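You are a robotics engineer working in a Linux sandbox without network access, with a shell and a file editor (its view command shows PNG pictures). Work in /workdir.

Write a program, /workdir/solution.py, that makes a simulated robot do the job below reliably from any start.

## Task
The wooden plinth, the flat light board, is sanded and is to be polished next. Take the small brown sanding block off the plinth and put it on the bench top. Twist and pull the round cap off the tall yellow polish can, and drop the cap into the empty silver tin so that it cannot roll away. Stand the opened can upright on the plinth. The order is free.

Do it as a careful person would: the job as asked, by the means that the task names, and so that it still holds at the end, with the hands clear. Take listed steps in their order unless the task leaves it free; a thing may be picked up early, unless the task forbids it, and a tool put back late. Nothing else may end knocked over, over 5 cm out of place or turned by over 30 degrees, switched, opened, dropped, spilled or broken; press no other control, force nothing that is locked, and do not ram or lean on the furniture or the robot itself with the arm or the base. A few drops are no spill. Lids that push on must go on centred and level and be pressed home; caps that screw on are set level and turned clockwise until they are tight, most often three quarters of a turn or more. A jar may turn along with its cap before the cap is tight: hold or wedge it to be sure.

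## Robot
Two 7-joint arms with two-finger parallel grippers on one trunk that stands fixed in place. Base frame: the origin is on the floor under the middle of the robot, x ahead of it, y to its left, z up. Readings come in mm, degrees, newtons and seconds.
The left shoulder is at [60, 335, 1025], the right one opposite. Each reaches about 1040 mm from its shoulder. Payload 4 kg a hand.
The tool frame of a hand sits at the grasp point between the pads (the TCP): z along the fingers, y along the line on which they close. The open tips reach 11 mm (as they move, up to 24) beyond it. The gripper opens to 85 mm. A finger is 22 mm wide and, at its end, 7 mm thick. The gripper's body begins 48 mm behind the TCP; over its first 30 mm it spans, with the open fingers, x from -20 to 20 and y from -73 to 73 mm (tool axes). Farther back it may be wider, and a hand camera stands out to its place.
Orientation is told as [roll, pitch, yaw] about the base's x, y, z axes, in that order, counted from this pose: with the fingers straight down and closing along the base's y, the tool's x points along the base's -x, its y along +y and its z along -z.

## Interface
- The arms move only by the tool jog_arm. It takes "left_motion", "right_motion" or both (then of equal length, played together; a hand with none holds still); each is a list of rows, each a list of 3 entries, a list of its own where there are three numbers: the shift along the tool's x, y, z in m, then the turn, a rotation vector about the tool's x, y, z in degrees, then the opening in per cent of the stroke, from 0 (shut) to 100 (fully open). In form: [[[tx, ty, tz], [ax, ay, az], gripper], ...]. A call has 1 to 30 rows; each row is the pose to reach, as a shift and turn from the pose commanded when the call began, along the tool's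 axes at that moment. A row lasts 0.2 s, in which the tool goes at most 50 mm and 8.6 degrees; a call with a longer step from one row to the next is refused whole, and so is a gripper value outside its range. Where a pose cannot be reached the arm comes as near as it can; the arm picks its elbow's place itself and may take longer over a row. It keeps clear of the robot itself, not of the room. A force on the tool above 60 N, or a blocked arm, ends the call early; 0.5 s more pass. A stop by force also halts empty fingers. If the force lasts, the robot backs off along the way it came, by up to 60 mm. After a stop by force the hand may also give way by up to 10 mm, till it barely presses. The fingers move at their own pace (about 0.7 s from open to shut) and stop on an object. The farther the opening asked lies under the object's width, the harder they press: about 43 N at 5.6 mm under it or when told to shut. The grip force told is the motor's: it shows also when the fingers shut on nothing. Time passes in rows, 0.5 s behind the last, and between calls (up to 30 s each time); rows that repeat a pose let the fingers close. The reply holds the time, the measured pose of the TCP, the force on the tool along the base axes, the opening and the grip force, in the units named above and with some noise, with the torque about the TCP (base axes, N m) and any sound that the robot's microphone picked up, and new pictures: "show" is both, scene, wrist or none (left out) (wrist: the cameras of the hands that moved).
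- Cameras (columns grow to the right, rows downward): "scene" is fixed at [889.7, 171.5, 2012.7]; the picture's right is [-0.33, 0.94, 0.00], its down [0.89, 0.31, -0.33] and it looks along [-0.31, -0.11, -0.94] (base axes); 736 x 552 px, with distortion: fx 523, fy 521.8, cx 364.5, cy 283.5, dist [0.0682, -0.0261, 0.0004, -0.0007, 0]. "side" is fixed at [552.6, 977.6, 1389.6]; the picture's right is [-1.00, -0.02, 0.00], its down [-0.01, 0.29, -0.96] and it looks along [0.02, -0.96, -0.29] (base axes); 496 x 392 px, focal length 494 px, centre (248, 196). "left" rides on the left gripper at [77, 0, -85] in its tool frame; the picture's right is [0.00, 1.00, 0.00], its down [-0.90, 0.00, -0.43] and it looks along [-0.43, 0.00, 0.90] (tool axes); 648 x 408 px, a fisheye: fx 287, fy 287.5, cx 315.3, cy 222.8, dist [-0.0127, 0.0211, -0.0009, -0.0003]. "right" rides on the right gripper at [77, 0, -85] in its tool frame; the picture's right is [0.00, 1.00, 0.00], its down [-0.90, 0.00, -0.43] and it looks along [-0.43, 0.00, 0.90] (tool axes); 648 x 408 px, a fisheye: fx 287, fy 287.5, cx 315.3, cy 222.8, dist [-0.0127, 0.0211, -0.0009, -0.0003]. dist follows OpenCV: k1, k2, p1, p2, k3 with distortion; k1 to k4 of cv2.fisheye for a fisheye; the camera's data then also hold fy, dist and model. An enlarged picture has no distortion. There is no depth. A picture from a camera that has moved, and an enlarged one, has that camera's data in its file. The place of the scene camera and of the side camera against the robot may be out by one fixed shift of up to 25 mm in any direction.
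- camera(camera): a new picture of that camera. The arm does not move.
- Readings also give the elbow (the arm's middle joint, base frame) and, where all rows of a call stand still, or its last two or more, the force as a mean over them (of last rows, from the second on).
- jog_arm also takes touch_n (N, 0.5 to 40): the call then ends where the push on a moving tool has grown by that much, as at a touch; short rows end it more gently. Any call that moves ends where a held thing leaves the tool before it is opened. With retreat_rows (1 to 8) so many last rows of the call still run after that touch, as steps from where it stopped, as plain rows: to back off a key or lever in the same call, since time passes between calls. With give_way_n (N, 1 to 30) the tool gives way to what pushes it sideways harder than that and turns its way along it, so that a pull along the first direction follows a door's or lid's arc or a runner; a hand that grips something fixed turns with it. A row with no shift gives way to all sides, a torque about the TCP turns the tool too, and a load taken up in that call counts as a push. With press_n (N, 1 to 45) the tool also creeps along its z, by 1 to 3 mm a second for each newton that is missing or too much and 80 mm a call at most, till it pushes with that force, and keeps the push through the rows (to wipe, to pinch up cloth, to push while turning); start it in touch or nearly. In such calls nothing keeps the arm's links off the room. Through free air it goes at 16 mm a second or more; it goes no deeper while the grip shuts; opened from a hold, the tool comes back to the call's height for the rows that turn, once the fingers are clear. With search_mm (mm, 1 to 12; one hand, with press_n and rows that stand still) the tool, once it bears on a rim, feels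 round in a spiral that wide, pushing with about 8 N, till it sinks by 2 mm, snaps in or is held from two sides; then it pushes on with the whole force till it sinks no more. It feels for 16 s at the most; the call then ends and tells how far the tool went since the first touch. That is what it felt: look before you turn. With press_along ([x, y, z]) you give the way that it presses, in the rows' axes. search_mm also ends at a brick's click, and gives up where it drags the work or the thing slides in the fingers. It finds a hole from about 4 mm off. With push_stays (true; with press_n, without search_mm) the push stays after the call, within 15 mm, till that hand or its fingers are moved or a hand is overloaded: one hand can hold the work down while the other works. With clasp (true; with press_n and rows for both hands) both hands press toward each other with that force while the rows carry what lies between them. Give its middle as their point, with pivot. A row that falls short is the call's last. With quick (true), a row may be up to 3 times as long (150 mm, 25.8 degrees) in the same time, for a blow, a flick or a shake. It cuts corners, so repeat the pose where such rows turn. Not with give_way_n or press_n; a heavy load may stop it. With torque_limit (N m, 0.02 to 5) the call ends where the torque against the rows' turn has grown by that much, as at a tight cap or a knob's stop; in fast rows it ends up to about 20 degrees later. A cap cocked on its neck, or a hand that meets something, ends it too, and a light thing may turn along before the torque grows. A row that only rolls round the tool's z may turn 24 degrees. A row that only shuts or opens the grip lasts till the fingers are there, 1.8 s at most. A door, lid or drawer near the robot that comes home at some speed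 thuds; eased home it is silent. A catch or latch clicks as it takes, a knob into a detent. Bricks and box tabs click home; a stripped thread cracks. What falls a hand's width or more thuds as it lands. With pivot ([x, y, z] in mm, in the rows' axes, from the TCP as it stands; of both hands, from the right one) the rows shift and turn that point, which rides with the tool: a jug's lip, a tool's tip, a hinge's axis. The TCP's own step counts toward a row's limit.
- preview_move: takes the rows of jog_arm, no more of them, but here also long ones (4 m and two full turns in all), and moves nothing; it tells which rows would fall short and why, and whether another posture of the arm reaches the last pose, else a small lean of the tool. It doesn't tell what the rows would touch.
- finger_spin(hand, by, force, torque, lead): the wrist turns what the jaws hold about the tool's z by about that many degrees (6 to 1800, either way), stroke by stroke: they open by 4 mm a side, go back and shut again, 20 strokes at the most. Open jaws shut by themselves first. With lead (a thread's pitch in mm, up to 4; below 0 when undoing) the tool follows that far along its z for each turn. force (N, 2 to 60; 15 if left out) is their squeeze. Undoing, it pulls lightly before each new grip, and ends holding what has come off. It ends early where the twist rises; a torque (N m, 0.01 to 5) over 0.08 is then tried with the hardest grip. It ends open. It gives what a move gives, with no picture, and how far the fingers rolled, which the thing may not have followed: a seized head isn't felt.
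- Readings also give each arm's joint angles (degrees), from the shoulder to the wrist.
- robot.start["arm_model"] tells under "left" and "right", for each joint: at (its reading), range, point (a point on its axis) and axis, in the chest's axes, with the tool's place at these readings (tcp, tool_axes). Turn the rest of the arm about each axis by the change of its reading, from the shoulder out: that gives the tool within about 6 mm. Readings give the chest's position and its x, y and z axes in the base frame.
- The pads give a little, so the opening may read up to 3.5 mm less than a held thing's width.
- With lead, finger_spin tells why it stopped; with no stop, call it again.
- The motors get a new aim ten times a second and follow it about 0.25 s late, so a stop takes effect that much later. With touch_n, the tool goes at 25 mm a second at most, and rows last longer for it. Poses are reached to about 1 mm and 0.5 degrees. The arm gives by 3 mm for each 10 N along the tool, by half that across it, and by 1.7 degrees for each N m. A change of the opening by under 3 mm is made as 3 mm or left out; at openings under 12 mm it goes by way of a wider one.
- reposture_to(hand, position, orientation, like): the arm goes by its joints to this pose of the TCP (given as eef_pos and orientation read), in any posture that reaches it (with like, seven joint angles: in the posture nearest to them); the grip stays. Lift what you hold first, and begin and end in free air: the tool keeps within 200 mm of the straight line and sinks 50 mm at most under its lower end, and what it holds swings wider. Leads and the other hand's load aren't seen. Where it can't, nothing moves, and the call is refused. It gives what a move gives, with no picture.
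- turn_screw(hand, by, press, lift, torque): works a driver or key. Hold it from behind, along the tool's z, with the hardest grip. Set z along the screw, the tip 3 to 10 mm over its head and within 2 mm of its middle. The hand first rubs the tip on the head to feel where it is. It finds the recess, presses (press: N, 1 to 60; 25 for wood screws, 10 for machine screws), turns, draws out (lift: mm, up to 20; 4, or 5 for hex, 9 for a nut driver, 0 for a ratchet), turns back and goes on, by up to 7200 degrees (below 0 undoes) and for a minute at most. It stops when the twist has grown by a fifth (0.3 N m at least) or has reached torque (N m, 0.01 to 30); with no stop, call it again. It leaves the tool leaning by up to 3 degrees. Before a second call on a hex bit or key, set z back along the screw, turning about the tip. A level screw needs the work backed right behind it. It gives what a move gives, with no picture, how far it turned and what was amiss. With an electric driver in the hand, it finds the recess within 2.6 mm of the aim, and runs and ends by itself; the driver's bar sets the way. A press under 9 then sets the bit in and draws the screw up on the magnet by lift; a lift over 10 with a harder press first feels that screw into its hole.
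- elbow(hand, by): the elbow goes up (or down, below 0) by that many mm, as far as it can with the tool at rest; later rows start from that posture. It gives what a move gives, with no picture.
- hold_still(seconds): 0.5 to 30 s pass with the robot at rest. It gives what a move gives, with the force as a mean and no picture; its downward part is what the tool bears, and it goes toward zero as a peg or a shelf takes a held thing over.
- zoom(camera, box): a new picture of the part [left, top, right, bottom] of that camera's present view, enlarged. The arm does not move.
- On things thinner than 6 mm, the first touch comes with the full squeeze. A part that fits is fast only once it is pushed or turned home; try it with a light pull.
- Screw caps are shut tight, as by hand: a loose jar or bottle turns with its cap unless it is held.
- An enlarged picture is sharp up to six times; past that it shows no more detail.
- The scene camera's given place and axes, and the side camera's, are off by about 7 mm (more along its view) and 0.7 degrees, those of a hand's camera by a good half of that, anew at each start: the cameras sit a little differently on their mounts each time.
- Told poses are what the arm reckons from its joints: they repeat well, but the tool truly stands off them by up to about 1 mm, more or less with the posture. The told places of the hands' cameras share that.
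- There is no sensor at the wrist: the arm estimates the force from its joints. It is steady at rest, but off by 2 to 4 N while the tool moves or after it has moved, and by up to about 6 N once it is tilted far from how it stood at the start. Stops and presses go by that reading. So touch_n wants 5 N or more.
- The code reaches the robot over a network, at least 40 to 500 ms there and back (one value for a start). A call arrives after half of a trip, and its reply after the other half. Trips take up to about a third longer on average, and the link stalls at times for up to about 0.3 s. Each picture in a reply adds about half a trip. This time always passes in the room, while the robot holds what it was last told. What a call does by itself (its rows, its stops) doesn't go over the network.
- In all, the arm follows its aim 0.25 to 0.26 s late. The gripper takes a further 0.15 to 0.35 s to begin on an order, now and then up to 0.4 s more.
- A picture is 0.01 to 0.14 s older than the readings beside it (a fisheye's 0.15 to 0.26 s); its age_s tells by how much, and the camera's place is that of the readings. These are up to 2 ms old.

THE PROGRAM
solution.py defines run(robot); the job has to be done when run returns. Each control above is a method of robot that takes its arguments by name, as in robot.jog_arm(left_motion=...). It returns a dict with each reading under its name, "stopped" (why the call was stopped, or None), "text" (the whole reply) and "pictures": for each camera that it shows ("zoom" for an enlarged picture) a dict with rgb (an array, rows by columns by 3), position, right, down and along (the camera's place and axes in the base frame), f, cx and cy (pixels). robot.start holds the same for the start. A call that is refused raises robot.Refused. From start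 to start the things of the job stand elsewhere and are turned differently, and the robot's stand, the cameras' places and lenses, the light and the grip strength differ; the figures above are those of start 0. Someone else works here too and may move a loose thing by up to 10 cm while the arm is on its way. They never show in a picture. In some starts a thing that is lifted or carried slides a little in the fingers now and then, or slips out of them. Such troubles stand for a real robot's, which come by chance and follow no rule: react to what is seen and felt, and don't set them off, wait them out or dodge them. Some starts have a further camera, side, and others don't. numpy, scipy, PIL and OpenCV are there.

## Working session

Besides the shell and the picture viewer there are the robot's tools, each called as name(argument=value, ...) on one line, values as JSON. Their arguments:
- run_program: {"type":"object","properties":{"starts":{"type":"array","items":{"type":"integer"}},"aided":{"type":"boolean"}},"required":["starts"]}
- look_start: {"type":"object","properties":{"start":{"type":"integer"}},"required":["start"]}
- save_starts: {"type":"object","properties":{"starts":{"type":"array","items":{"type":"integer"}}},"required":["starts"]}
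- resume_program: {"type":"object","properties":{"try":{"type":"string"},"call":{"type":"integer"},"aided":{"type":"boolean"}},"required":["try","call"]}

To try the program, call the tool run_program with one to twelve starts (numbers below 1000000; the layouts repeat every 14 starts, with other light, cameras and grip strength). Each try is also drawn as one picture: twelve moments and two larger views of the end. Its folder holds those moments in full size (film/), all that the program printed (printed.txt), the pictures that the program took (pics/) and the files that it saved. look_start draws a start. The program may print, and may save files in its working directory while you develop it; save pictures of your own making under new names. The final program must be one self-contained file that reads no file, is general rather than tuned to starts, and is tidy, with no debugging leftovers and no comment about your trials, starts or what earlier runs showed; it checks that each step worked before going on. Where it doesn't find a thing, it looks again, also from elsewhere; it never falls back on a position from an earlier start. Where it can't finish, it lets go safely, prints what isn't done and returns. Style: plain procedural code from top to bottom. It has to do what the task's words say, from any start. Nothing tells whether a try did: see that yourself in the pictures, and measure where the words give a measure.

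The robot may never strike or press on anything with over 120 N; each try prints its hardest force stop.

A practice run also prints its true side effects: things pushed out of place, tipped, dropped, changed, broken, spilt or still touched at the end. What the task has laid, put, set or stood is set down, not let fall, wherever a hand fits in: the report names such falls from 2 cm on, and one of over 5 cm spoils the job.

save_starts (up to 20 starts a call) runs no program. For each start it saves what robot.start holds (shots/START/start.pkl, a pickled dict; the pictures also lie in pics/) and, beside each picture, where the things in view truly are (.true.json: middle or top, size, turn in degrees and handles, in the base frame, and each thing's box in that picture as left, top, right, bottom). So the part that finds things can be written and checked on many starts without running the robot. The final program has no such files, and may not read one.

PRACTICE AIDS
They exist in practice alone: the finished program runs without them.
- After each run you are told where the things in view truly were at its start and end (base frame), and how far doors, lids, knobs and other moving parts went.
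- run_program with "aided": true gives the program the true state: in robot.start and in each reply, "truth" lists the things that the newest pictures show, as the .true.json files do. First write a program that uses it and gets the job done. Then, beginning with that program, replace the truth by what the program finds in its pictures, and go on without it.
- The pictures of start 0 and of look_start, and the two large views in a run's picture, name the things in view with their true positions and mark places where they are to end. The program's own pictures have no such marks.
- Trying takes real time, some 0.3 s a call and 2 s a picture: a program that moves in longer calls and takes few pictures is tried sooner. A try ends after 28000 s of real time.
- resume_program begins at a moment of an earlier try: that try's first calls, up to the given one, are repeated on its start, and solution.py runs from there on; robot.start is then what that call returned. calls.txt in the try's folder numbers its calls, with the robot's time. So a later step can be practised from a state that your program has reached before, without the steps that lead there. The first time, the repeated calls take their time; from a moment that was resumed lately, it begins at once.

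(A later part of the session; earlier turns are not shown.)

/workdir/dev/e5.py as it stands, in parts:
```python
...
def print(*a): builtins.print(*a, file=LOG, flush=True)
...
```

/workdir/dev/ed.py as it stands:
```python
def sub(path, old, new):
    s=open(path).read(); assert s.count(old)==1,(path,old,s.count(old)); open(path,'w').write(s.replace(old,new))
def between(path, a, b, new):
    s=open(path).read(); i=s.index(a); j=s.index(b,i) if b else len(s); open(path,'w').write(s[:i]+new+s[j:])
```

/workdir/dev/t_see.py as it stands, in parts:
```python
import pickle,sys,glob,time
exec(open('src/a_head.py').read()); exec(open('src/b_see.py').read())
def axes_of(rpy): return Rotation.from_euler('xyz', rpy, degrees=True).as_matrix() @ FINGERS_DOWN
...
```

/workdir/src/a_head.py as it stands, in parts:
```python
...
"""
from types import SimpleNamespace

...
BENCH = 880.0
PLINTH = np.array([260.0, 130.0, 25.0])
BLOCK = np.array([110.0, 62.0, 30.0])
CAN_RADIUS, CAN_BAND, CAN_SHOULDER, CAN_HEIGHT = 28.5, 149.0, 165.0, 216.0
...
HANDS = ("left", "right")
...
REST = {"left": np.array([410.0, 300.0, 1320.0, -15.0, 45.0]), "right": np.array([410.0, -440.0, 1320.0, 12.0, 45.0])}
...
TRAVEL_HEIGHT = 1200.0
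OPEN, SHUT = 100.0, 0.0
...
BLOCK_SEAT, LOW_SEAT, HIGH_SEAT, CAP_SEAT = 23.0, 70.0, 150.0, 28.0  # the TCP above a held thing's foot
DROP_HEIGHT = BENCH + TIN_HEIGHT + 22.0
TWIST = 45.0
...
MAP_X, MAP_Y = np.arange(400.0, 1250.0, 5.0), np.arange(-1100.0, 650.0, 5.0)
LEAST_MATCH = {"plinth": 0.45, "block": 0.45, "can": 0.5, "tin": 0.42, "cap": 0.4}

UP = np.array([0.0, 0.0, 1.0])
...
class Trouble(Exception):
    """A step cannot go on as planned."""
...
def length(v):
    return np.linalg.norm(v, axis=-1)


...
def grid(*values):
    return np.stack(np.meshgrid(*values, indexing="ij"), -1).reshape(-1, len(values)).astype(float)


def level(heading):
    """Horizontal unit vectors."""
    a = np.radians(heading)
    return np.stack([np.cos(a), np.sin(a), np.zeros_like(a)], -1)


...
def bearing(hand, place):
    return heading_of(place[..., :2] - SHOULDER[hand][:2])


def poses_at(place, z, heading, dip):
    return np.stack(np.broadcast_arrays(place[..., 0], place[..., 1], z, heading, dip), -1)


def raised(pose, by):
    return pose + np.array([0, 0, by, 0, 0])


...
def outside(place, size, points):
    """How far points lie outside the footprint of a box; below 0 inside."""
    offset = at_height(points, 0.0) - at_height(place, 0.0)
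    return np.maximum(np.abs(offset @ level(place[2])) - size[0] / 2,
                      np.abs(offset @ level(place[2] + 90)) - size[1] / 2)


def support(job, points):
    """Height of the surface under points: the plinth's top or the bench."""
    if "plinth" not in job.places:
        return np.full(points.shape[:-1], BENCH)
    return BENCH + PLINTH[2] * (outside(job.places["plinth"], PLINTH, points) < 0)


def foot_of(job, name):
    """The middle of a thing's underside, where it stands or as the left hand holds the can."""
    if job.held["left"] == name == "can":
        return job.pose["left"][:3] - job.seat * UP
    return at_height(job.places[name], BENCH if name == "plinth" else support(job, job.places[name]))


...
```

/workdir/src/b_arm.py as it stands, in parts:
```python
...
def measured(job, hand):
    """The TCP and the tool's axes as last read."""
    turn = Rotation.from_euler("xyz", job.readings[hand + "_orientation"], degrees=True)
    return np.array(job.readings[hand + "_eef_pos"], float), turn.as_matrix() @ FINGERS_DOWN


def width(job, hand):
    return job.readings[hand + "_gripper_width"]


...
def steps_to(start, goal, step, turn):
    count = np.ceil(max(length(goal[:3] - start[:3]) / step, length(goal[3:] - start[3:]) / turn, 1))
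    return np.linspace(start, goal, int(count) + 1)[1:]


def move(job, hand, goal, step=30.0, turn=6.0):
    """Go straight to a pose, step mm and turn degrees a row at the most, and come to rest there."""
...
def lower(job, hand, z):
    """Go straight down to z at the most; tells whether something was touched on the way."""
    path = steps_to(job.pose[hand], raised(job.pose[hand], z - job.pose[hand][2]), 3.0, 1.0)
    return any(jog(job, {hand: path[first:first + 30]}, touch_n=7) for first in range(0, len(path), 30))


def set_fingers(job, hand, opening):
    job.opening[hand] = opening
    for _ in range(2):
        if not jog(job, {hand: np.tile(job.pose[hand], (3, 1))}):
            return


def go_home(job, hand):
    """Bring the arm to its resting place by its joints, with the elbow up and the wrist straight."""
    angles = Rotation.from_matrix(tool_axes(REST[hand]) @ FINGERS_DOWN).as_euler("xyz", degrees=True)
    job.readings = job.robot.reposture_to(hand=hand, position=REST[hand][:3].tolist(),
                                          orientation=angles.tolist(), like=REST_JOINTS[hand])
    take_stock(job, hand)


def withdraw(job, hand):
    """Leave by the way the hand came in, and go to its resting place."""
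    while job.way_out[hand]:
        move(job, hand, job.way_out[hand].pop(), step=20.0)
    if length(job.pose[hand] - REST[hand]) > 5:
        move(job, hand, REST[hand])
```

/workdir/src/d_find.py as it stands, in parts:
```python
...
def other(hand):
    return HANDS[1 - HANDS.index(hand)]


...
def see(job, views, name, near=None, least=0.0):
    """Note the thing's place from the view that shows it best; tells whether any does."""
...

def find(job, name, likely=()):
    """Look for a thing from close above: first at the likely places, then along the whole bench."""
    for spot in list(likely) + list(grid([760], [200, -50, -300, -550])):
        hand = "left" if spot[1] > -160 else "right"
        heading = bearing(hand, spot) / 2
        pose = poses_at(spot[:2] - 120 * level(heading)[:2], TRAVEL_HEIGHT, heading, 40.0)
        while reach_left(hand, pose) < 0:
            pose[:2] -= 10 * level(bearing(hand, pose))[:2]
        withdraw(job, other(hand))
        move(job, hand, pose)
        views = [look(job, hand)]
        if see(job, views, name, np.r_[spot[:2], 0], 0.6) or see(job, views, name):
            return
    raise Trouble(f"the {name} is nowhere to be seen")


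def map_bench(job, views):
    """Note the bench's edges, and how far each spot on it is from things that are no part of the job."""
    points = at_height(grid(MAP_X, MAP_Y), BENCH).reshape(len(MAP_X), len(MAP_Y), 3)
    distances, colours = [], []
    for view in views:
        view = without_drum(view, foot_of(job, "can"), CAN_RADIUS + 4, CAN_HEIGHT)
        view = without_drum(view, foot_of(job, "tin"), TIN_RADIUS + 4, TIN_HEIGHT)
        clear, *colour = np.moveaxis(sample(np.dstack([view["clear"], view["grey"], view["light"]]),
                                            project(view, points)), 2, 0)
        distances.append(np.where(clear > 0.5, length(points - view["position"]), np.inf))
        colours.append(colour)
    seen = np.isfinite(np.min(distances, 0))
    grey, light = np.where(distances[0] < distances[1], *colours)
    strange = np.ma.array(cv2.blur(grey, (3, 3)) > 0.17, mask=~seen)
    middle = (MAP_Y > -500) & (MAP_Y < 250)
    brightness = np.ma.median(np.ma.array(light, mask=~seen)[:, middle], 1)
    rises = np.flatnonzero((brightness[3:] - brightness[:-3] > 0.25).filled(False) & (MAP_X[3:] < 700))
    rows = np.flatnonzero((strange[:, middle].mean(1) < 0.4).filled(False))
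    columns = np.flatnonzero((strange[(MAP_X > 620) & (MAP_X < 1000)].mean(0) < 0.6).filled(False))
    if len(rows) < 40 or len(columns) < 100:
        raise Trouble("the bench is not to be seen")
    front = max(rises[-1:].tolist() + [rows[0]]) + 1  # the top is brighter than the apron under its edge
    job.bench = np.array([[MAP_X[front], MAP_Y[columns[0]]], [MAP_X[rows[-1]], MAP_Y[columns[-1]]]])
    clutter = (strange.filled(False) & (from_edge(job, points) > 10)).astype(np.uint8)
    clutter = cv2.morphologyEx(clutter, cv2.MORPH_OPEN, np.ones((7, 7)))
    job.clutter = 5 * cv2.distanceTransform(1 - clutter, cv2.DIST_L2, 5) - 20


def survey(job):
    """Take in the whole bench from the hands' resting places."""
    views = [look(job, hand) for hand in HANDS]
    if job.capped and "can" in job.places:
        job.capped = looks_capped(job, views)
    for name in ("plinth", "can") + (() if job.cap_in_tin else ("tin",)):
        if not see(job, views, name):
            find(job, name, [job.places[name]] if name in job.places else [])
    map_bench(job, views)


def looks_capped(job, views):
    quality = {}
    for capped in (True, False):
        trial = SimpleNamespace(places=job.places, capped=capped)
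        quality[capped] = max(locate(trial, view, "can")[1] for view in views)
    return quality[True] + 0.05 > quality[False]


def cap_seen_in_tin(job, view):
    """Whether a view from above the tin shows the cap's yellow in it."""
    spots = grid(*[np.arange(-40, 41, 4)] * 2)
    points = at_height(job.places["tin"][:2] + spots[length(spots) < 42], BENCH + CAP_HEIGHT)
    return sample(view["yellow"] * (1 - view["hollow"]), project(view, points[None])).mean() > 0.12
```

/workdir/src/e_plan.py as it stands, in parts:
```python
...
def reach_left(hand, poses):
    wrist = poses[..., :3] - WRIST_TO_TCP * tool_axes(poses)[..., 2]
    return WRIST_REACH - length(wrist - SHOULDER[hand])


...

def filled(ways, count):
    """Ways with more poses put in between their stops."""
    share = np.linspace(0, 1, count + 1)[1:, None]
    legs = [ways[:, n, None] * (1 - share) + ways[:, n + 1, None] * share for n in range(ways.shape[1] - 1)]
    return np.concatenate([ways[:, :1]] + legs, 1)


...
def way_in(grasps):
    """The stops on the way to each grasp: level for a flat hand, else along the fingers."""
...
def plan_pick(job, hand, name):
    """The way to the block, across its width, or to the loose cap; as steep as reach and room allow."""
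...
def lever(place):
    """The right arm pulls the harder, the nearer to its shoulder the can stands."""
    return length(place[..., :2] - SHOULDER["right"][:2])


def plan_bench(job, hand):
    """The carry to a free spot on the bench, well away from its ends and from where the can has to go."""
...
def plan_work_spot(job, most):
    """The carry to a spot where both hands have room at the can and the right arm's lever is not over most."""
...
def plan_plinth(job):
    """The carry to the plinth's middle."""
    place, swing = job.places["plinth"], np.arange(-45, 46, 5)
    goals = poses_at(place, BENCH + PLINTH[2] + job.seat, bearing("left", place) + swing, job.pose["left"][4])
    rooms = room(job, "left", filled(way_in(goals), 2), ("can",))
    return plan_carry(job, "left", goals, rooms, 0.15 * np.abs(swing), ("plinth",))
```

View /workdir/view/a.png

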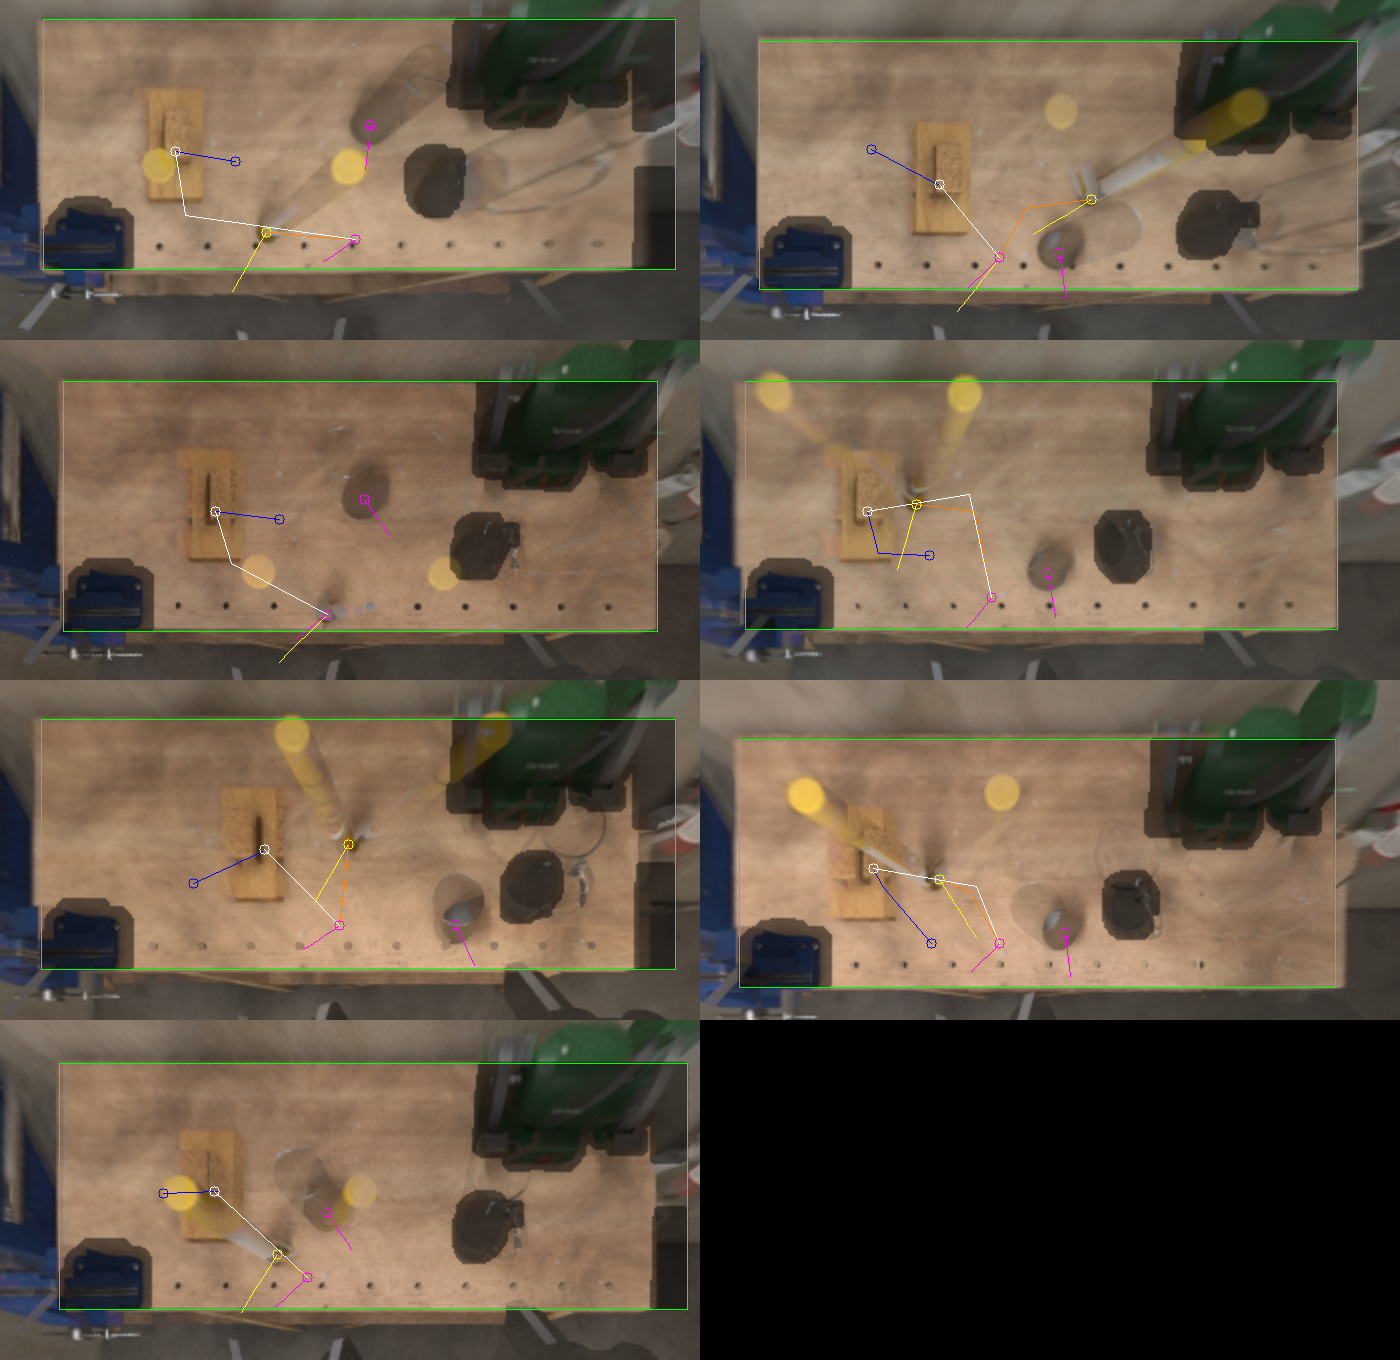

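```bash
cd /workdir && python3 - <<'E'
import sys; sys.path.insert(0,'dev')
from ed import *
sub('src/a_head.py','job.seat * UP','job.seat["left"] * UP')
sub('src/e_plan.py','job.seat,','job.seat["left"],')
sub('dev/t_plan.py','seat=70','seat=dict(left=70)')
sub('src/a_head.py','LEAST_MATCH =','''WIDTHS = {"block": (56, 68), "can": (51, 61), "cap": (46, 80)}
MOST_FAILURES, MOST_ROUNDS = 5, 24
LEAST_MATCH =''')
between('src/b_arm.py','def withdraw',None,'''def back_out(job, hand):
    """Leave by the way the hand came in."""
    while job.way_out[hand]:
        move(job, hand, job.way_out[hand].pop(), step=20.0)


def withdraw(job, hand):
    back_out(job, hand)
    if length(job.pose[hand] - REST[hand]) > 5:
        move(job, hand, REST[hand])
''')
between('src/d_find.py','def find(','def map_bench','''def look_over(job, spot):
    """A view of a spot from close above, with the nearer hand."""
    hand = "left" if spot[1] > -160 else "right"
    heading = bearing(hand, spot) / 2
    pose = poses_at(spot[:2] - 120 * level(heading)[:2], TRAVEL_HEIGHT, heading, 40.0)
    while reach_left(hand, pose) < 0:
        pose[:2] -= 10 * level(bearing(hand, pose))[:2]
    withdraw(job, other(hand))
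    move(job, hand, pose)
    return look(job, hand)


def find(job, name, *likely):
    """Look for a thing from close above: first where it or the likely things were, then along the whole bench."""
    spots = [job.places[thing] for thing in (name,) + likely if thing in job.places]
    for spot in spots + list(grid([760], [200, -50, -300, -550])):
        views = [look_over(job, spot)]
        if see(job, views, name, np.r_[spot[:2], 0], 0.6) or see(job, views, name):
            return
    raise Trouble(f"the {name} is nowhere to be seen")


def watch(job, hand):
    """Follow the things that either hand's camera shows well; returns this hand's view."""
    views = {side: look(job, side) for side in HANDS}
    for name, place in list(job.places.items()):
        if name not in job.held.values():
            see(job, views.values(), name, place, 0.6)
    return views[hand]


def any_moved(job, before):
    return any(length(job.places[name][:2] - place[:2]) > 18 for name, place in before.items())


''')
between('src/d_find.py','def survey','def looks_capped','''def survey(job):
    """Take in the whole bench from the hands' resting places."""
    views = [look(job, hand) for hand in HANDS]
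    if job.capped and job.pulls:
        job.capped = looks_capped(job, views)
    for name in ("plinth", "can") + (() if job.cap_in_tin else ("tin",)):
        if not see(job, views, name):
            find(job, name)
    map_bench(job, views)


''')
sub('src/d_find.py','''    spots = grid(*[np.arange(-40, 41, 4)] * 2)
''','''    see(job, [view], "tin", job.places["tin"])
    spots = grid(*[np.arange(-40, 41, 4)] * 2)
''')
E
cat > src/f_steps.py <<'E'


# ---------------------------------------------------------------- handling things

def holds(job, hand, name):
    return WIDTHS[name][0] < width(job, hand) < WIDTHS[name][1]


def check_grip(job, hand, name):
    if not holds(job, hand, name):
        raise Trouble(f"the {name} is not in the {hand} hand")


def approach(job, hand, name, plan):
    """Go to a thing stop by stop with a look at each; back out and plan anew when something has moved."""
    for _ in range(5):
        way, planned, drift = plan(job, hand, name), dict(job.places), np.zeros(5)
        for number, stop in enumerate(way[:-1]):
            move(job, hand, stop + drift, step=20.0 if number else 30.0)
            job.way_out[hand] = list(way[:min(number, 2)])
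            if job.held[hand]:
                check_grip(job, hand, job.held[hand])
            if not see(job, [watch(job, hand)], name, planned[name]):
                break
            drift[[0, 1, 3]] = job.places[name] - planned[name]
            if length(drift) > 9 or any_moved(job, planned):
                break
        else:
            move(job, hand, way[-1] + drift, step=12.0)
            return
        back_out(job, hand)
    raise Trouble(f"the {name} is not where the {hand} hand goes for it")


def grasp(job, hand, name, plan):
    approach(job, hand, name, plan)
    set_fingers(job, hand, SHUT)
    check_grip(job, hand, name)


def take(job, hand, name, plan):
    grasp(job, hand, name, plan)
    job.held[hand], job.seat[hand] = name, job.pose[hand][2] - support(job, job.places[name])


def carry(job, hand, *stops):
    for stop in stops:
        move(job, hand, stop, step=18.0, turn=4.0)
        check_grip(job, hand, job.held[hand])


def set_down(job, hand):
    """Lower the held thing till it stands. A touch that comes early has to repeat itself."""
    expected = support(job, job.pose[hand]) + job.seat[hand]
    for _ in range(4):
        before = job.pose[hand][2]
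        lower(job, hand, expected - 45)
        if job.pose[hand][2] < expected + 5 or job.pose[hand][2] > before - 6:
            return


def let_go(job, hand):
    """Set down what the hand holds, open the fingers and bring the hand to its resting place."""
    name = job.held[hand]
    if name and holds(job, hand, name):
        if name == "cap":
            carry(job, hand, raised(job.pose[hand], max(DROP_HEIGHT + 120 - job.pose[hand][2], 0)))
            carry(job, hand, *plan_bench(job, hand))
        set_down(job, hand)
    if name:
        job.places[name] = job.pose[hand][[0, 1, 3]] * [1, 1, name == "block"]
    if job.opening[hand] == SHUT:
        set_fingers(job, hand, OPEN)
        job.way_out[hand] = list(way_in(job.pose[hand][None])[0, :2])
    job.held[hand] = None
    withdraw(job, hand)


def twist_and_pull(job):
    """Work the cap off with the right hand while the left one keeps the can on the bench."""
    grips = dict(job.pose)
    move(job, "right", grips["right"] + [0, 0, 0, TWIST, 0], turn=3.0)
    changes = {"left": np.array([0, 0, -2, 0, 0]), "right": np.array([0, 0, 4, 0.7, 0])}
    for _ in range(15):
        stopped = jog(job, {hand: steps_to(job.pose[hand], job.pose[hand] + changes[hand], abs(changes[hand][2]) / 3.5, 1)
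                            for hand in HANDS})
        rise = {hand: measured(job, hand)[0][2] - grips[hand][2] for hand in HANDS}
        off = "pop" in job.readings["text"] or rise["right"] - rise["left"] > 30
        if off or stopped:
            break
    grips["right"] = np.r_[grips["right"][:2], grips["right"][2] + 60 * off, job.pose["right"][3:]]
    jog(job, {hand: np.linspace(job.pose[hand], grips[hand], 7)[1:] for hand in HANDS})
    if not off:
        raise Trouble("the cap does not come off")
    move(job, "right", grips["right"])
    check_grip(job, "right", "cap")
    job.capped, job.held["right"], job.seat["right"], job.way_out["right"] = False, "cap", CAP_SEAT, []


def drop_cap(job, hand):
    """Bring the held cap into the tin's mouth, drop it, and look in after it."""
    for _ in range(3):
        approach(job, hand, "tin", plan_tin)
        above = job.pose[hand]
        if not lower(job, hand, DROP_HEIGHT):
            break
        carry(job, hand, above)
        back_out(job, hand)
    else:
        raise Trouble("the cap does not go into the tin's mouth")
    set_fingers(job, hand, OPEN)
    job.places.pop("cap", None)
    job.held[hand], job.way_out[hand] = None, [raised(above, TRAVEL_HEIGHT - above[2])]
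    move(job, hand, raised(above, 80))
    job.cap_in_tin = cap_seen_in_tin(job, look(job, hand))
    if not job.cap_in_tin:
        raise Trouble("the cap is not to be seen in the tin")


def pick_up(job, name):
    """Take the block or the loose cap with the nearer hand that has room; returns that hand."""
    for hand in HANDS[::1 if job.places[name][1] > -160 else -1]:
        try:
            plan_pick(job, hand, name)
        except Trouble:
            continue
        withdraw(job, other(hand))
        take(job, hand, name, plan_pick)
        return hand
    raise Trouble(f"there is no room to take the {name}")


# ---------------------------------------------------------------- the steps of the job

def clear_plinth(job):
    find(job, "block", "plinth")
    hand = pick_up(job, "block")
    carry(job, hand, raised(job.pose[hand], 15))
    carry(job, hand, *plan_bench(job, hand))
    set_down(job, hand)
    check_grip(job, hand, "block")
    let_go(job, hand)
    find(job, "block")
    place = job.places["block"]
    if outside(job.places["plinth"], PLINTH, place) < BLOCK[1] / 2:
        raise Trouble("the block is not clear of the plinth")
    job.block_on_bench = True


def open_can(job):
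    """Twist and pull the cap off and drop it in the tin; where the can stands badly for that, only shift it."""
    take(job, "left", "can", plan_can)
    within_reach = job.shifted or not job.pulls and lever(job.places["can"]) < 650
    if job.seat["left"] > LOW_SEAT + 10 or not within_reach:
        job.shifted = True
        carry(job, "left", raised(job.pose["left"], 15))
        carry(job, "left", *plan_work_spot(job, 590 - 50 * job.pulls))
        return
    job.shifted, job.pulls = False, job.pulls + 1
    grasp(job, "right", "can", plan_twist)
    twist_and_pull(job)
    drop_cap(job, "right")


def fetch_cap(job):
    """See to a cap that is off the can but has not been seen in the tin."""
    job.cap_in_tin = cap_seen_in_tin(job, look_over(job, job.places["tin"]))
    if not job.cap_in_tin:
        find(job, "cap", "can", "tin")
        hand = pick_up(job, "cap")
        job.way_out[hand] = []
        carry(job, hand, raised(job.pose[hand], DROP_HEIGHT + 120 - job.pose[hand][2]))
        drop_cap(job, hand)


def stand_can(job):
    """Carry the can low over the bench onto the plinth, watching how it sits in the fingers."""
    take(job, "left", "can", plan_can)
    seat, planned, stops = job.seat["left"], None, []
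    at_first, _ = can_in_hand(look(job, "left"), job.pose["left"][:3], job.pose["left"][3])
    for _ in range(60):
        height = BENCH + PLINTH[2] + 20 + job.seat["left"]
        if job.pose["left"][2] < height - 5:
            carry(job, "left", raised(job.pose["left"], height - job.pose["left"][2]))
        elif planned is None or any_moved(job, planned):
            planned, corners = dict(job.places), [job.pose["left"], *plan_plinth(job)]
            stops = [stop for start, end in zip(corners, corners[1:]) for stop in steps_to(start, end, 30.0, 10.0)]
            continue
        elif stops:
            carry(job, "left", raised(stops[0], job.pose["left"][2] - stops.pop(0)[2]))
        else:
            return
        sits, quality = can_in_hand(watch(job, "left"), job.pose["left"][:3], job.pose["left"][3])
        slide, lean = sits - at_first if quality > 0.4 else (40, 0)
        job.seat["left"] = seat + max(slide, 0)
        if (slide > 20 or abs(lean) > 6) and outside(job.places["plinth"], PLINTH, job.pose["left"]) > CAN_RADIUS + 8:
            raise Trouble("the can has slid in the fingers")
    raise Trouble("the can does not get to the plinth")


def can_on_plinth(job):
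    return "can" in job.places and outside(job.places["plinth"], PLINTH, job.places["can"]) < -CAN_RADIUS - 3


def steps_due(job):
    due = {clear_plinth: not job.block_on_bench, open_can: job.capped,
           fetch_cap: not job.capped and not job.cap_in_tin,
           stand_can: job.block_on_bench and not job.capped and not can_on_plinth(job)}
    return [step for step in due if due[step]]


def run(robot):
    job = SimpleNamespace(
        robot=robot, readings=robot.start, told={}, pose={}, opening=dict.fromkeys(HANDS, OPEN),
        held=dict.fromkeys(HANDS), seat={}, way_out={hand: [] for hand in HANDS},
        tint={}, mount_errors={hand: [] for hand in HANDS}, places={}, bench=None, clutter=None,
        block_on_bench=False, capped=True, cap_in_tin=False, shifted=False, pulls=0)
    failures = Counter()
    for hand in HANDS:
        go_home(job, hand)

    # Each round empties the hands, takes in the bench and does one step, so that a failed step is simply tried anew.
    for number in count():
        step = survey
        try:
            for hand in ("right", "left"):
                let_go(job, hand)
            for hand in HANDS:
                go_home(job, hand)
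            survey(job)
            step = min(steps_due(job), key=failures.__getitem__, default=None)
            if step is None or failures[step] >= MOST_FAILURES or number >= MOST_ROUNDS:
                break
            step(job)
        except (Trouble, robot.Refused) as trouble:
            print(f"{step.__name__}: {trouble}")
            failures[step] += 1
            if failures[survey] >= MOST_FAILURES:
                break

    goals = {"the block is on the bench top": job.block_on_bench, "the cap is off the can": not job.capped,
             "the cap is in the tin": job.cap_in_tin, "the can stands on the plinth": can_on_plinth(job)}
    for goal, met in goals.items():
        print("Done:" if met else "NOT done:", goal)
E
python3 - <<'E'
import sys; sys.path.insert(0,'/workdir/dev')
from ed import *
sub('/workdir/src/a_head.py','from types import','from collections import Counter\nfrom itertools import count\nfrom types import')
for f in ('b_arm','e_plan'):
    p=f'/workdir/src/{f}.py'; s=open(p).read()
    s=s.replace('count = np.ceil','rows = np.ceil').replace('int(count) + 1','int(rows) + 1').replace('def filled(ways, count)','def filled(ways, parts)').replace('0, 1, count + 1','0, 1, parts + 1')
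    open(p,'w').write(s)
E
cat > dev/wrap.py <<'E'


# ======== development wrapper (not part of the final program)
import pickle, functools, time as _time
np.set_printoptions(precision=1, suppress=True, linewidth=200)
_LOG = open('log.txt', 'w'); _S = dict(n=0, depth=0)
def _log(*a): _LOG.write('  ' * _S['depth'] + ' '.join(str(x) for x in a) + '\n'); _LOG.flush()
def _trace(name, show=lambda job, a, r: ''):
    f = globals()[name]
    @functools.wraps(f)
    def g(job, *a, **k):
        _log('>', name, [x for x in a if isinstance(x, str)], 't', job.readings.get('clock'))
        _S['depth'] += 1
        try:
            r = f(job, *a, **k)
            s = show(job, a, r)
            if s: _log('=', s)
            return r
        except Exception as e:
            _log('!!', name, repr(e)); raise
        finally: _S['depth'] -= 1
    globals()[name] = g
for _n in ('clear_plinth', 'open_can', 'fetch_cap', 'stand_can', 'approach', 'set_down', 'twist_and_pull', 'drop_cap', 'find', 'let_go'): _trace(_n)
_trace('survey', lambda job, a, r: f"{job.places} bench {job.bench.ravel()} capped {job.capped}")
for _n in ('plan_pick', 'plan_can', 'plan_twist', 'plan_tin'): _trace(_n, lambda job, a, r: str(r[-1]))
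for _n in ('plan_bench', 'plan_work_spot', 'plan_plinth'): _trace(_n, lambda job, a, r: str(r).replace('\n', ''))
for _n in ('cap_seen_in_tin', 'looks_capped'): _trace(_n, lambda job, a, r: str(r))
_jog = jog
def jog(job, paths, **o):
    r = _jog(job, paths, **o); R = job.readings
    for h in paths:
        heard = [l for l in R['text'].split('\n') if 'heard' in l or 'reach' in l]
        _log('jog', h[0], paths[h][-1], 'n', len(paths[h]), 'err', np.array(R[h + '_eef_pos']) - paths[h][-1][:3], 'F', R[h + '_force'], 'w', R[h + '_gripper_width'], 'q', np.round(R[h + '_joint angles']).astype(int), 't', R['clock'], r or '', *heard)
    return r
_look = look
def look(job, hand):
    v = _look(job, hand); _S['n'] += 1; v['n'] = _S['n']; v['hand'] = hand
    keep = {k: v[k] for k in ('position', 'right', 'down', 'along', 'f', 'fy', 'cx', 'cy', 'dist', 'model')}
    pickle.dump(dict(cam=keep, jpg=cv2.imencode('.jpg', v['rgb'], [1, 97])[1], hand=hand, readings={k: x for k, x in job.readings.items() if k != 'pictures'}, pose=dict(job.pose), held=dict(job.held), seat=dict(job.seat), tint=dict(job.tint), places=dict(job.places), capped=job.capped), open(f"v{_S['n']:03d}.pkl", 'wb'))
    return v
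_locate = locate
def locate(job, view, name, near=None):
    r = _locate(job, view, name, near)
    _log('.', f"v{view['n']}{view['hand'][0]}", name, r[0], 'q %.2f' % r[1])
    return r
_cih = can_in_hand
def can_in_hand(view, *a):
    r = _cih(view, *a); _log('.', f"v{view['n']}", 'in hand', r[0], 'q %.2f' % r[1]); return r
E
cat > dev/build.sh <<'E'
#!/bin/bash
cd /workdir
if [ "$1" = final ]; then cat src/*.py > solution.py; else cat src/*.py dev/wrap.py $1 > solution.py; fi
python3 -m py_compile solution.py && wc -l solution.py; rm -rf __pycache__
E
chmod +x dev/build.sh; dev/build.sh; df -h /workdir | tail -1
```

```text
1063 solution.py
/dev/vda        252G  3.0G   79G   4% /
```

run_program(starts=[0,1])

```text
start 0: the program ran to its end; ended at 580 s after 447 calls; force stops 0; side effects: none; picture: runs/008_start0/film.png
truly, at the start (base frame, mm): small sanding block middle [820.0, 110.0, 920.0], turned -180.0 degrees; side bench top top [838.0, -370.0, 880.0], turned -90.0 degrees; furniture polish can middle [568.0, -172.0, 977.0], turned 99.0 degrees; lid middle [568.0, -172.0, 1070.0], turned 99.0 degrees; quench tin middle [850.0, -258.0, 937.0], turned 132.0 degrees; wooden plinth middle [820.0, 110.0, 892.0], turned -180.0 degrees; vice screw bar middle [458.0, 370.0, 926.0], turned to -0.0 degrees (shut 0.0, open 200.0); vice jaw middle [533.0, 370.0, 950.0], slid to -0.0 (shut 0.0, open 80.0)
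truly, at the end (base frame, mm): small sanding block middle [799.0, -47.0, 895.0], turned 155.0 degrees; side bench top top [838.0, -370.0, 880.0], turned -90.0 degrees; furniture polish can middle [588.0, -237.0, 977.0], turned 95.0 degrees; lid middle [588.0, -237.0, 1070.0], turned 95.0 degrees; quench tin middle [850.0, -258.0, 937.0], turned 132.0 degrees; wooden plinth middle [820.0, 110.0, 892.0], turned 180.0 degrees; vice jaw middle [533.0, 370.0, 950.0], slid to -0.0 (shut 0.0, open 80.0); vice screw bar middle [458.0, 370.0, 926.0], turned to -0.0 degrees (shut 0.0, open 200.0)
truly, parts that move: vice screw bar turns from 0 (shut) to 200 (open) degrees: -0 at the start, -0 to -0 on the way, -0 at the end; vice jaw slides from 0 (shut) to 80 (open) mm: -0 at the start, -0 to -0 on the way, -0 at the end; left side bench drawer slides from 0 (shut) to 385 (open) mm: 0 at the start, 0 to 0 on the way, 0 at the end
open_can: the can is not where the right hand goes for it
open_can: there is no room to twist the cap
open_can: there is no room to twist the cap
open_can: there is no room to twist the cap
open_can: there is no room to twist the cap
Done: the block is on the bench top
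NOT done: the cap is off the can
NOT done: the cap is in the tin
NOT done: the can stands on the plinth

start 1: the program ran to its end; ended at 567 s after 318 calls; force stops 0; side effects: none; picture: runs/008_start1/film.png
truly, at the start (base frame, mm): small sanding block middle [820.0, 231.0, 920.0], turned 180.0 degrees; side bench top top [838.0, -320.0, 880.0], turned -90.0 degrees; furniture polish can middle [845.0, 106.0, 977.0], turned -114.0 degrees; lid middle [845.0, 106.0, 1070.0], turned -114.0 degrees; quench tin middle [669.0, -223.0, 937.0], turned 178.0 degrees; wooden plinth middle [820.0, 231.0, 892.0], turned 180.0 degrees; vice screw bar middle [458.0, 420.0, 926.0], turned to -0.0 degrees (shut 0.0, open 200.0); vice jaw middle [533.0, 420.0, 950.0], slid to -0.0 (shut 0.0, open 80.0)
truly, at the end (base frame, mm): small sanding block middle [815.0, -103.0, 895.0], turned 156.0 degrees; side bench top top [838.0, -320.0, 880.0], turned -90.0 degrees; furniture polish can middle [600.0, -95.0, 977.0], turned -136.0 degrees; lid middle [662.0, -230.0, 910.0], turned -106.0 degrees; quench tin middle [669.0, -223.0, 937.0], turned 178.0 degrees; wooden plinth middle [820.0, 231.0, 892.0], turned 180.0 degrees; water jug middle [678.0, -429.0, 985.0], turned -150.0 degrees; vice jaw middle [533.0, 420.0, 950.0], slid to -0.0 (shut 0.0, open 80.0); vice screw bar middle [458.0, 420.0, 926.0], turned to -0.0 degrees (shut 0.0, open 200.0)
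truly, parts that move: vice screw bar turns from 0 (shut) to 200 (open) degrees: -0 at the start, -0 to -0 on the way, -0 at the end; vice jaw slides from 0 (shut) to 80 (open) mm: -0 at the start, -0 to -0 on the way, -0 at the end
stand_can: the can is not where the left hand goes for it
stand_can: the can is not where the left hand goes for it
stand_can: the can is not where the left hand goes for it
stand_can: the can is not where the left hand goes for it
stand_can: the can is not where the left hand goes for it
Done: the block is on the bench top
Done: the cap is off the can
Done: the cap is in the tin
NOT done: the can stands on the plinth
```

```bash
cd /workdir && grep -v "^ *jog" runs/008_start0/log.txt | cut -c1-200 | awk '/> open_can/{c++} c<=1' | grep -v " v[0-9]*r \(plinth\|block\)" | head -150
```

```text
> let_go ['right'] t 15.1
> let_go ['left'] t 15.1
> survey [] t 16.8
  . v1l plinth [813.7 118.3   0. ] q 0.73
  . v1l can [ 561.  -154.1    0. ] q 0.71
  . v2r can [ 565.6 -169.6    0. ] q 0.72
  . v1l tin [ 830.3 -242.6    0. ] q 0.43
  . v2r tin [ 851.9 -258.9    0. ] q 0.56
  = {'plinth': array([819.7, 117.6,   0. ]), 'can': array([ 565.6, -169.6,    0. ]), 'tin': array([ 851.9, -258.9,    0. ])} bench [ 520. -995. 1140.  495.] capped True
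> clear_plinth [] t 16.8
  > find ['block', 'plinth'] t 16.8
    . v3l block [818.7 114.    0. ] q 0.78
  > plan_pick ['left', 'block'] t 22.7
    = [818.7 114.  928.    0.   55. ]
  > approach ['left', 'block'] t 22.7
    > plan_pick ['left', 'block'] t 22.7
      = [818.7 114.  928.    0.   55. ]
    . v4l plinth [820.7 112.5   0. ] q 0.84
    . v4l can [ 570.  -166.7    0. ] q 0.46
    . v5r can [ 565.6 -169.5    0. ] q 0.72
    . v4l tin [ 849.9 -254.8    0. ] q 0.62
    . v5r tin [ 850.9 -258.9    0. ] q 0.57
    . v4l block [819.2 113.    1.4] q 0.85
    . v4l block [819.2 113.    1.4] q 0.85
    . v6l plinth [822.3 110.5   0. ] q 0.79
    . v6l can [ 606.6 -286.5    0. ] q 0.01
    . v7r can [ 565.6 -169.4    0. ] q 0.72
    . v6l tin [ 851.  -254.3    0. ] q 0.65
    . v7r tin [ 850.9 -258.8    0. ] q 0.59
    . v6l block [819.6 112.5   0.7] q 0.87
    . v6l block [819.8 112.5   0.7] q 0.87
    . v8l plinth [817.9 110.    0. ] q 0.77
    . v8l can [ 445.6 -289.4    0. ] q 0.00
    . v9r can [ 565.6 -169.4    0. ] q 0.72
    . v8l tin [ 955.  -199.8    0. ] q 0.02
    . v9r tin [ 848.  -250.3    0. ] q 0.59
    . v8l block [818.7 111.6   0. ] q 0.84
    . v8l block [819.6 111.6   2.2] q 0.84
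    . v10l plinth [817.9 113.    0. ] q 0.82
    . v10l can [ 445.6 -289.4    0. ] q 0.00
    . v11r can [ 565.6 -169.8    0. ] q 0.72
    . v10l tin [ 973.5 -129.2    0. ] q 0.02
    . v11r tin [ 847.5 -250.3    0. ] q 0.57
    . v10l block [820.2 112.    0.7] q 0.82
    . v10l block [819.2 112.    0.7] q 0.82
    . v12l plinth [817.9 109.1   0. ] q 0.86
    . v12l can [ 445.6 -289.8    0. ] q 0.00
    . v13r can [ 566.  -169.3    0. ] q 0.72
    . v12l tin [ 731.  -374.3    0. ] q 0.00
    . v13r tin [ 851.  -258.8    0. ] q 0.60
    . v12l block [820.8 111.6   1.4] q 0.80
    . v12l block [820.2 111.1   0. ] q 0.79
  > plan_bench ['left'] t 40.9
    = [[810.1  33.  943.  -12.5  55. ] [800.  -45.  943.  -25.   55. ]]
  > set_down ['left'] t 44.6
  > let_go ['left'] t 48.4
    > set_down ['left'] t 48.4
  > find ['block'] t 60.2
    . v14l block [800.9 -45.4 -25.4] q 0.79
> let_go ['right'] t 64.0
> let_go ['left'] t 64.0
> survey [] t 70.4
  . v15l plinth [819.7 113.7   0. ] q 0.82
  . v15l can [ 566.3 -164.7    0. ] q 0.75
  . v16r can [ 565.6 -169.6    0. ] q 0.72
  . v15l tin [ 840.  -252.3    0. ] q 0.46
  . v16r tin [ 851.2 -258.9    0. ] q 0.58
  = {'plinth': array([819.7, 117.6,   0. ]), 'can': array([ 565.6, -169.6,    0. ]), 'tin': array([ 851.2, -258.9,    0. ]), 'block': array([800.9, -45.4, -25.4])} bench [  520. -1070.  1145.   495.] 
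> open_can [] t 70.4
  > approach ['left', 'can'] t 70.4
    > plan_can ['left', 'can'] t 70.4
      = [ 565.6 -169.6  950.   -44.9   15. ]
    . v17l plinth [818.8 111.   -0.7] q 0.93
    . v17l can [ 566.1 -168.7    0. ] q 0.71
    . v18r can [ 565.6 -169.5    0. ] q 0.72
    . v17l tin [ 844.1 -259.8    0. ] q 0.50
    . v18r tin [ 851.6 -258.9    0. ] q 0.58
    . v17l block [786.9 -42.9 -77.2] q 0.35
    . v17l can [ 566.1 -168.7    0. ] q 0.71
    . v19l plinth [825.2 110.5   0. ] q 0.77
    . v19l can [ 571.2 -175.3    0. ] q 0.68
    . v20r can [ 565.6 -169.2    0. ] q 0.73
    . v19l tin [ 830.2 -248.9    0. ] q 0.29
    . v20r tin [ 850.6 -258.9    0. ] q 0.59
    . v19l block [702.9 -22.4  -4.4] q 0.28
    . v19l can [ 571.5 -175.5    0. ] q 0.68
    . v21l plinth [824.2 110.5   0. ] q 0.81
    . v21l can [ 570.5 -175.     0. ] q 0.69
    . v22r can [ 566.  -169.4    0. ] q 0.72
    . v21l tin [ 835.6 -252.3    0. ] q 0.38
    . v22r tin [ 851.2 -257.9    0. ] q 0.59
    . v21l block [684.  -10.3 -67.6] q 0.24
    . v21l can [ 570.5 -175.     0. ] q 0.69
    . v23l plinth [824.7 110.5   0. ] q 0.79
    . v23l can [ 571.  -175.5    0. ] q 0.66
    . v24r can [ 565.5 -169.5    0. ] q 0.71
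    . v23l tin [ 840.1 -255.3    0. ] q 0.38
    . v24r tin [ 851.2 -258.4    0. ] q 0.59
    . v23l block [696.9  78.6  28.6] q 0.32
    . v23l can [ 570.6 -175.1    0. ] q 0.66
    . v25l plinth [819.2 110.5   0. ] q 0.74
    . v25l can [ 571.1 -175.1    0. ] q 0.61
    . v26r can [ 565.1 -169.6    0. ] q 0.71
    . v25l tin [ 839.2 -255.9    0. ] q 0.28
    . v26r tin [ 850.7 -258.4    0. ] q 0.60
    . v25l block [710.8  73.7  17.4] q 0.44
    . v25l can [ 571.  -175.1    0. ] q 0.61
  > approach ['right', 'can'] t 92.4
    > plan_twist ['right', 'can'] t 92.4
      = [ 571.  -175.1 1072.   -52.6   55. ]
    . v27l plinth [865.1 111.5   0. ] q 0.47
    . v27l tin [ 777.6 -148.4    0. ] q 0.02
    . v28r tin [ 856.1 -259.4    0. ] q 0.76
    . v27l block [803.7  54.6   7.6] q 0.51
    . v28r can [ 569.6 -173.1    0. ] q 0.76
    . v29l plinth [866.6 112.    0. ] q 0.46
    . v29l tin [ 778. -143.    0.] q 0.02
    . v30r tin [ 856.1 -260.5    0. ] q 0.80
    . v29l block [894.3  66.1   6.1] q 0.48
    . v30r can [ 569.6 -173.2    0. ] q 0.68
    . v31l plinth [899.2 111.5   0. ] q 0.47
    . v31l tin [ 777.6 -146.4    0. ] q 0.04
    . v32r tin [ 856.1 -261.4    0. ] q 0.84
    . v31l block [894.8  66.1   6.1] q 0.48
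    . v32r can [ 568.5 -173.     0. ] q 0.78
    . v33l plinth [899.6 111.5   0. ] q 0.47
    . v33l tin [ 777.6 -146.9    0. ] q 0.04
    . v34r tin [ 856.6 -262.4    0. ] q 0.87
    . v33l block [838.9  59.1   7.6] q 0.48
    . v34r can [ 557.9 -177.     0. ] q 0.58
    > plan_twist ['right', 'can'] t 106.5
      = [ 557.9 -177.  1072.   -52.4   55. ]
    . v35l plinth [848.1 111.4   0. ] q 0.46
    . v35l tin [ 777.6 -148.8    0. ] q 0.02
    . v36r tin [ 856.  -259.4    0. ] q 0.74
    . v35l block [847.9  60.2   9.8] q 0.49
    . v36r can [ 569.9 -173.1    0. ] q 0.75
    > plan_twist ['right', 'can'] t 107.5
      = [ 569.9 -173.1 1072.   -52.4   55. ]
    . v37l plinth [880.2 111.4   0. ] q 0.46
    . v37l tin [ 777.6 -145.9    0. ] q 0.05
    . v38r tin [ 855.6 -261.9    0. ] q 0.77
    . v37l block [847.9  60.2   9.8] q 0.50
    . v38r can [ 569.5 -172.6    0. ] q 0.77
    . v39l plinth [848.7 111.9   0. ] q 0.46
    . v39l tin [ 778.  -148.4    0. ] q 0.04
    . v40r tin [ 855.1 -261.9    0. ] q 0.79
    . v39l block [893.4  65.7   6.1] q 0.49
    . v40r can [ 569.5 -173.2    0. ] q 0.68
    . v41l plinth [849.2 111.9   0. ] q 0.46
```

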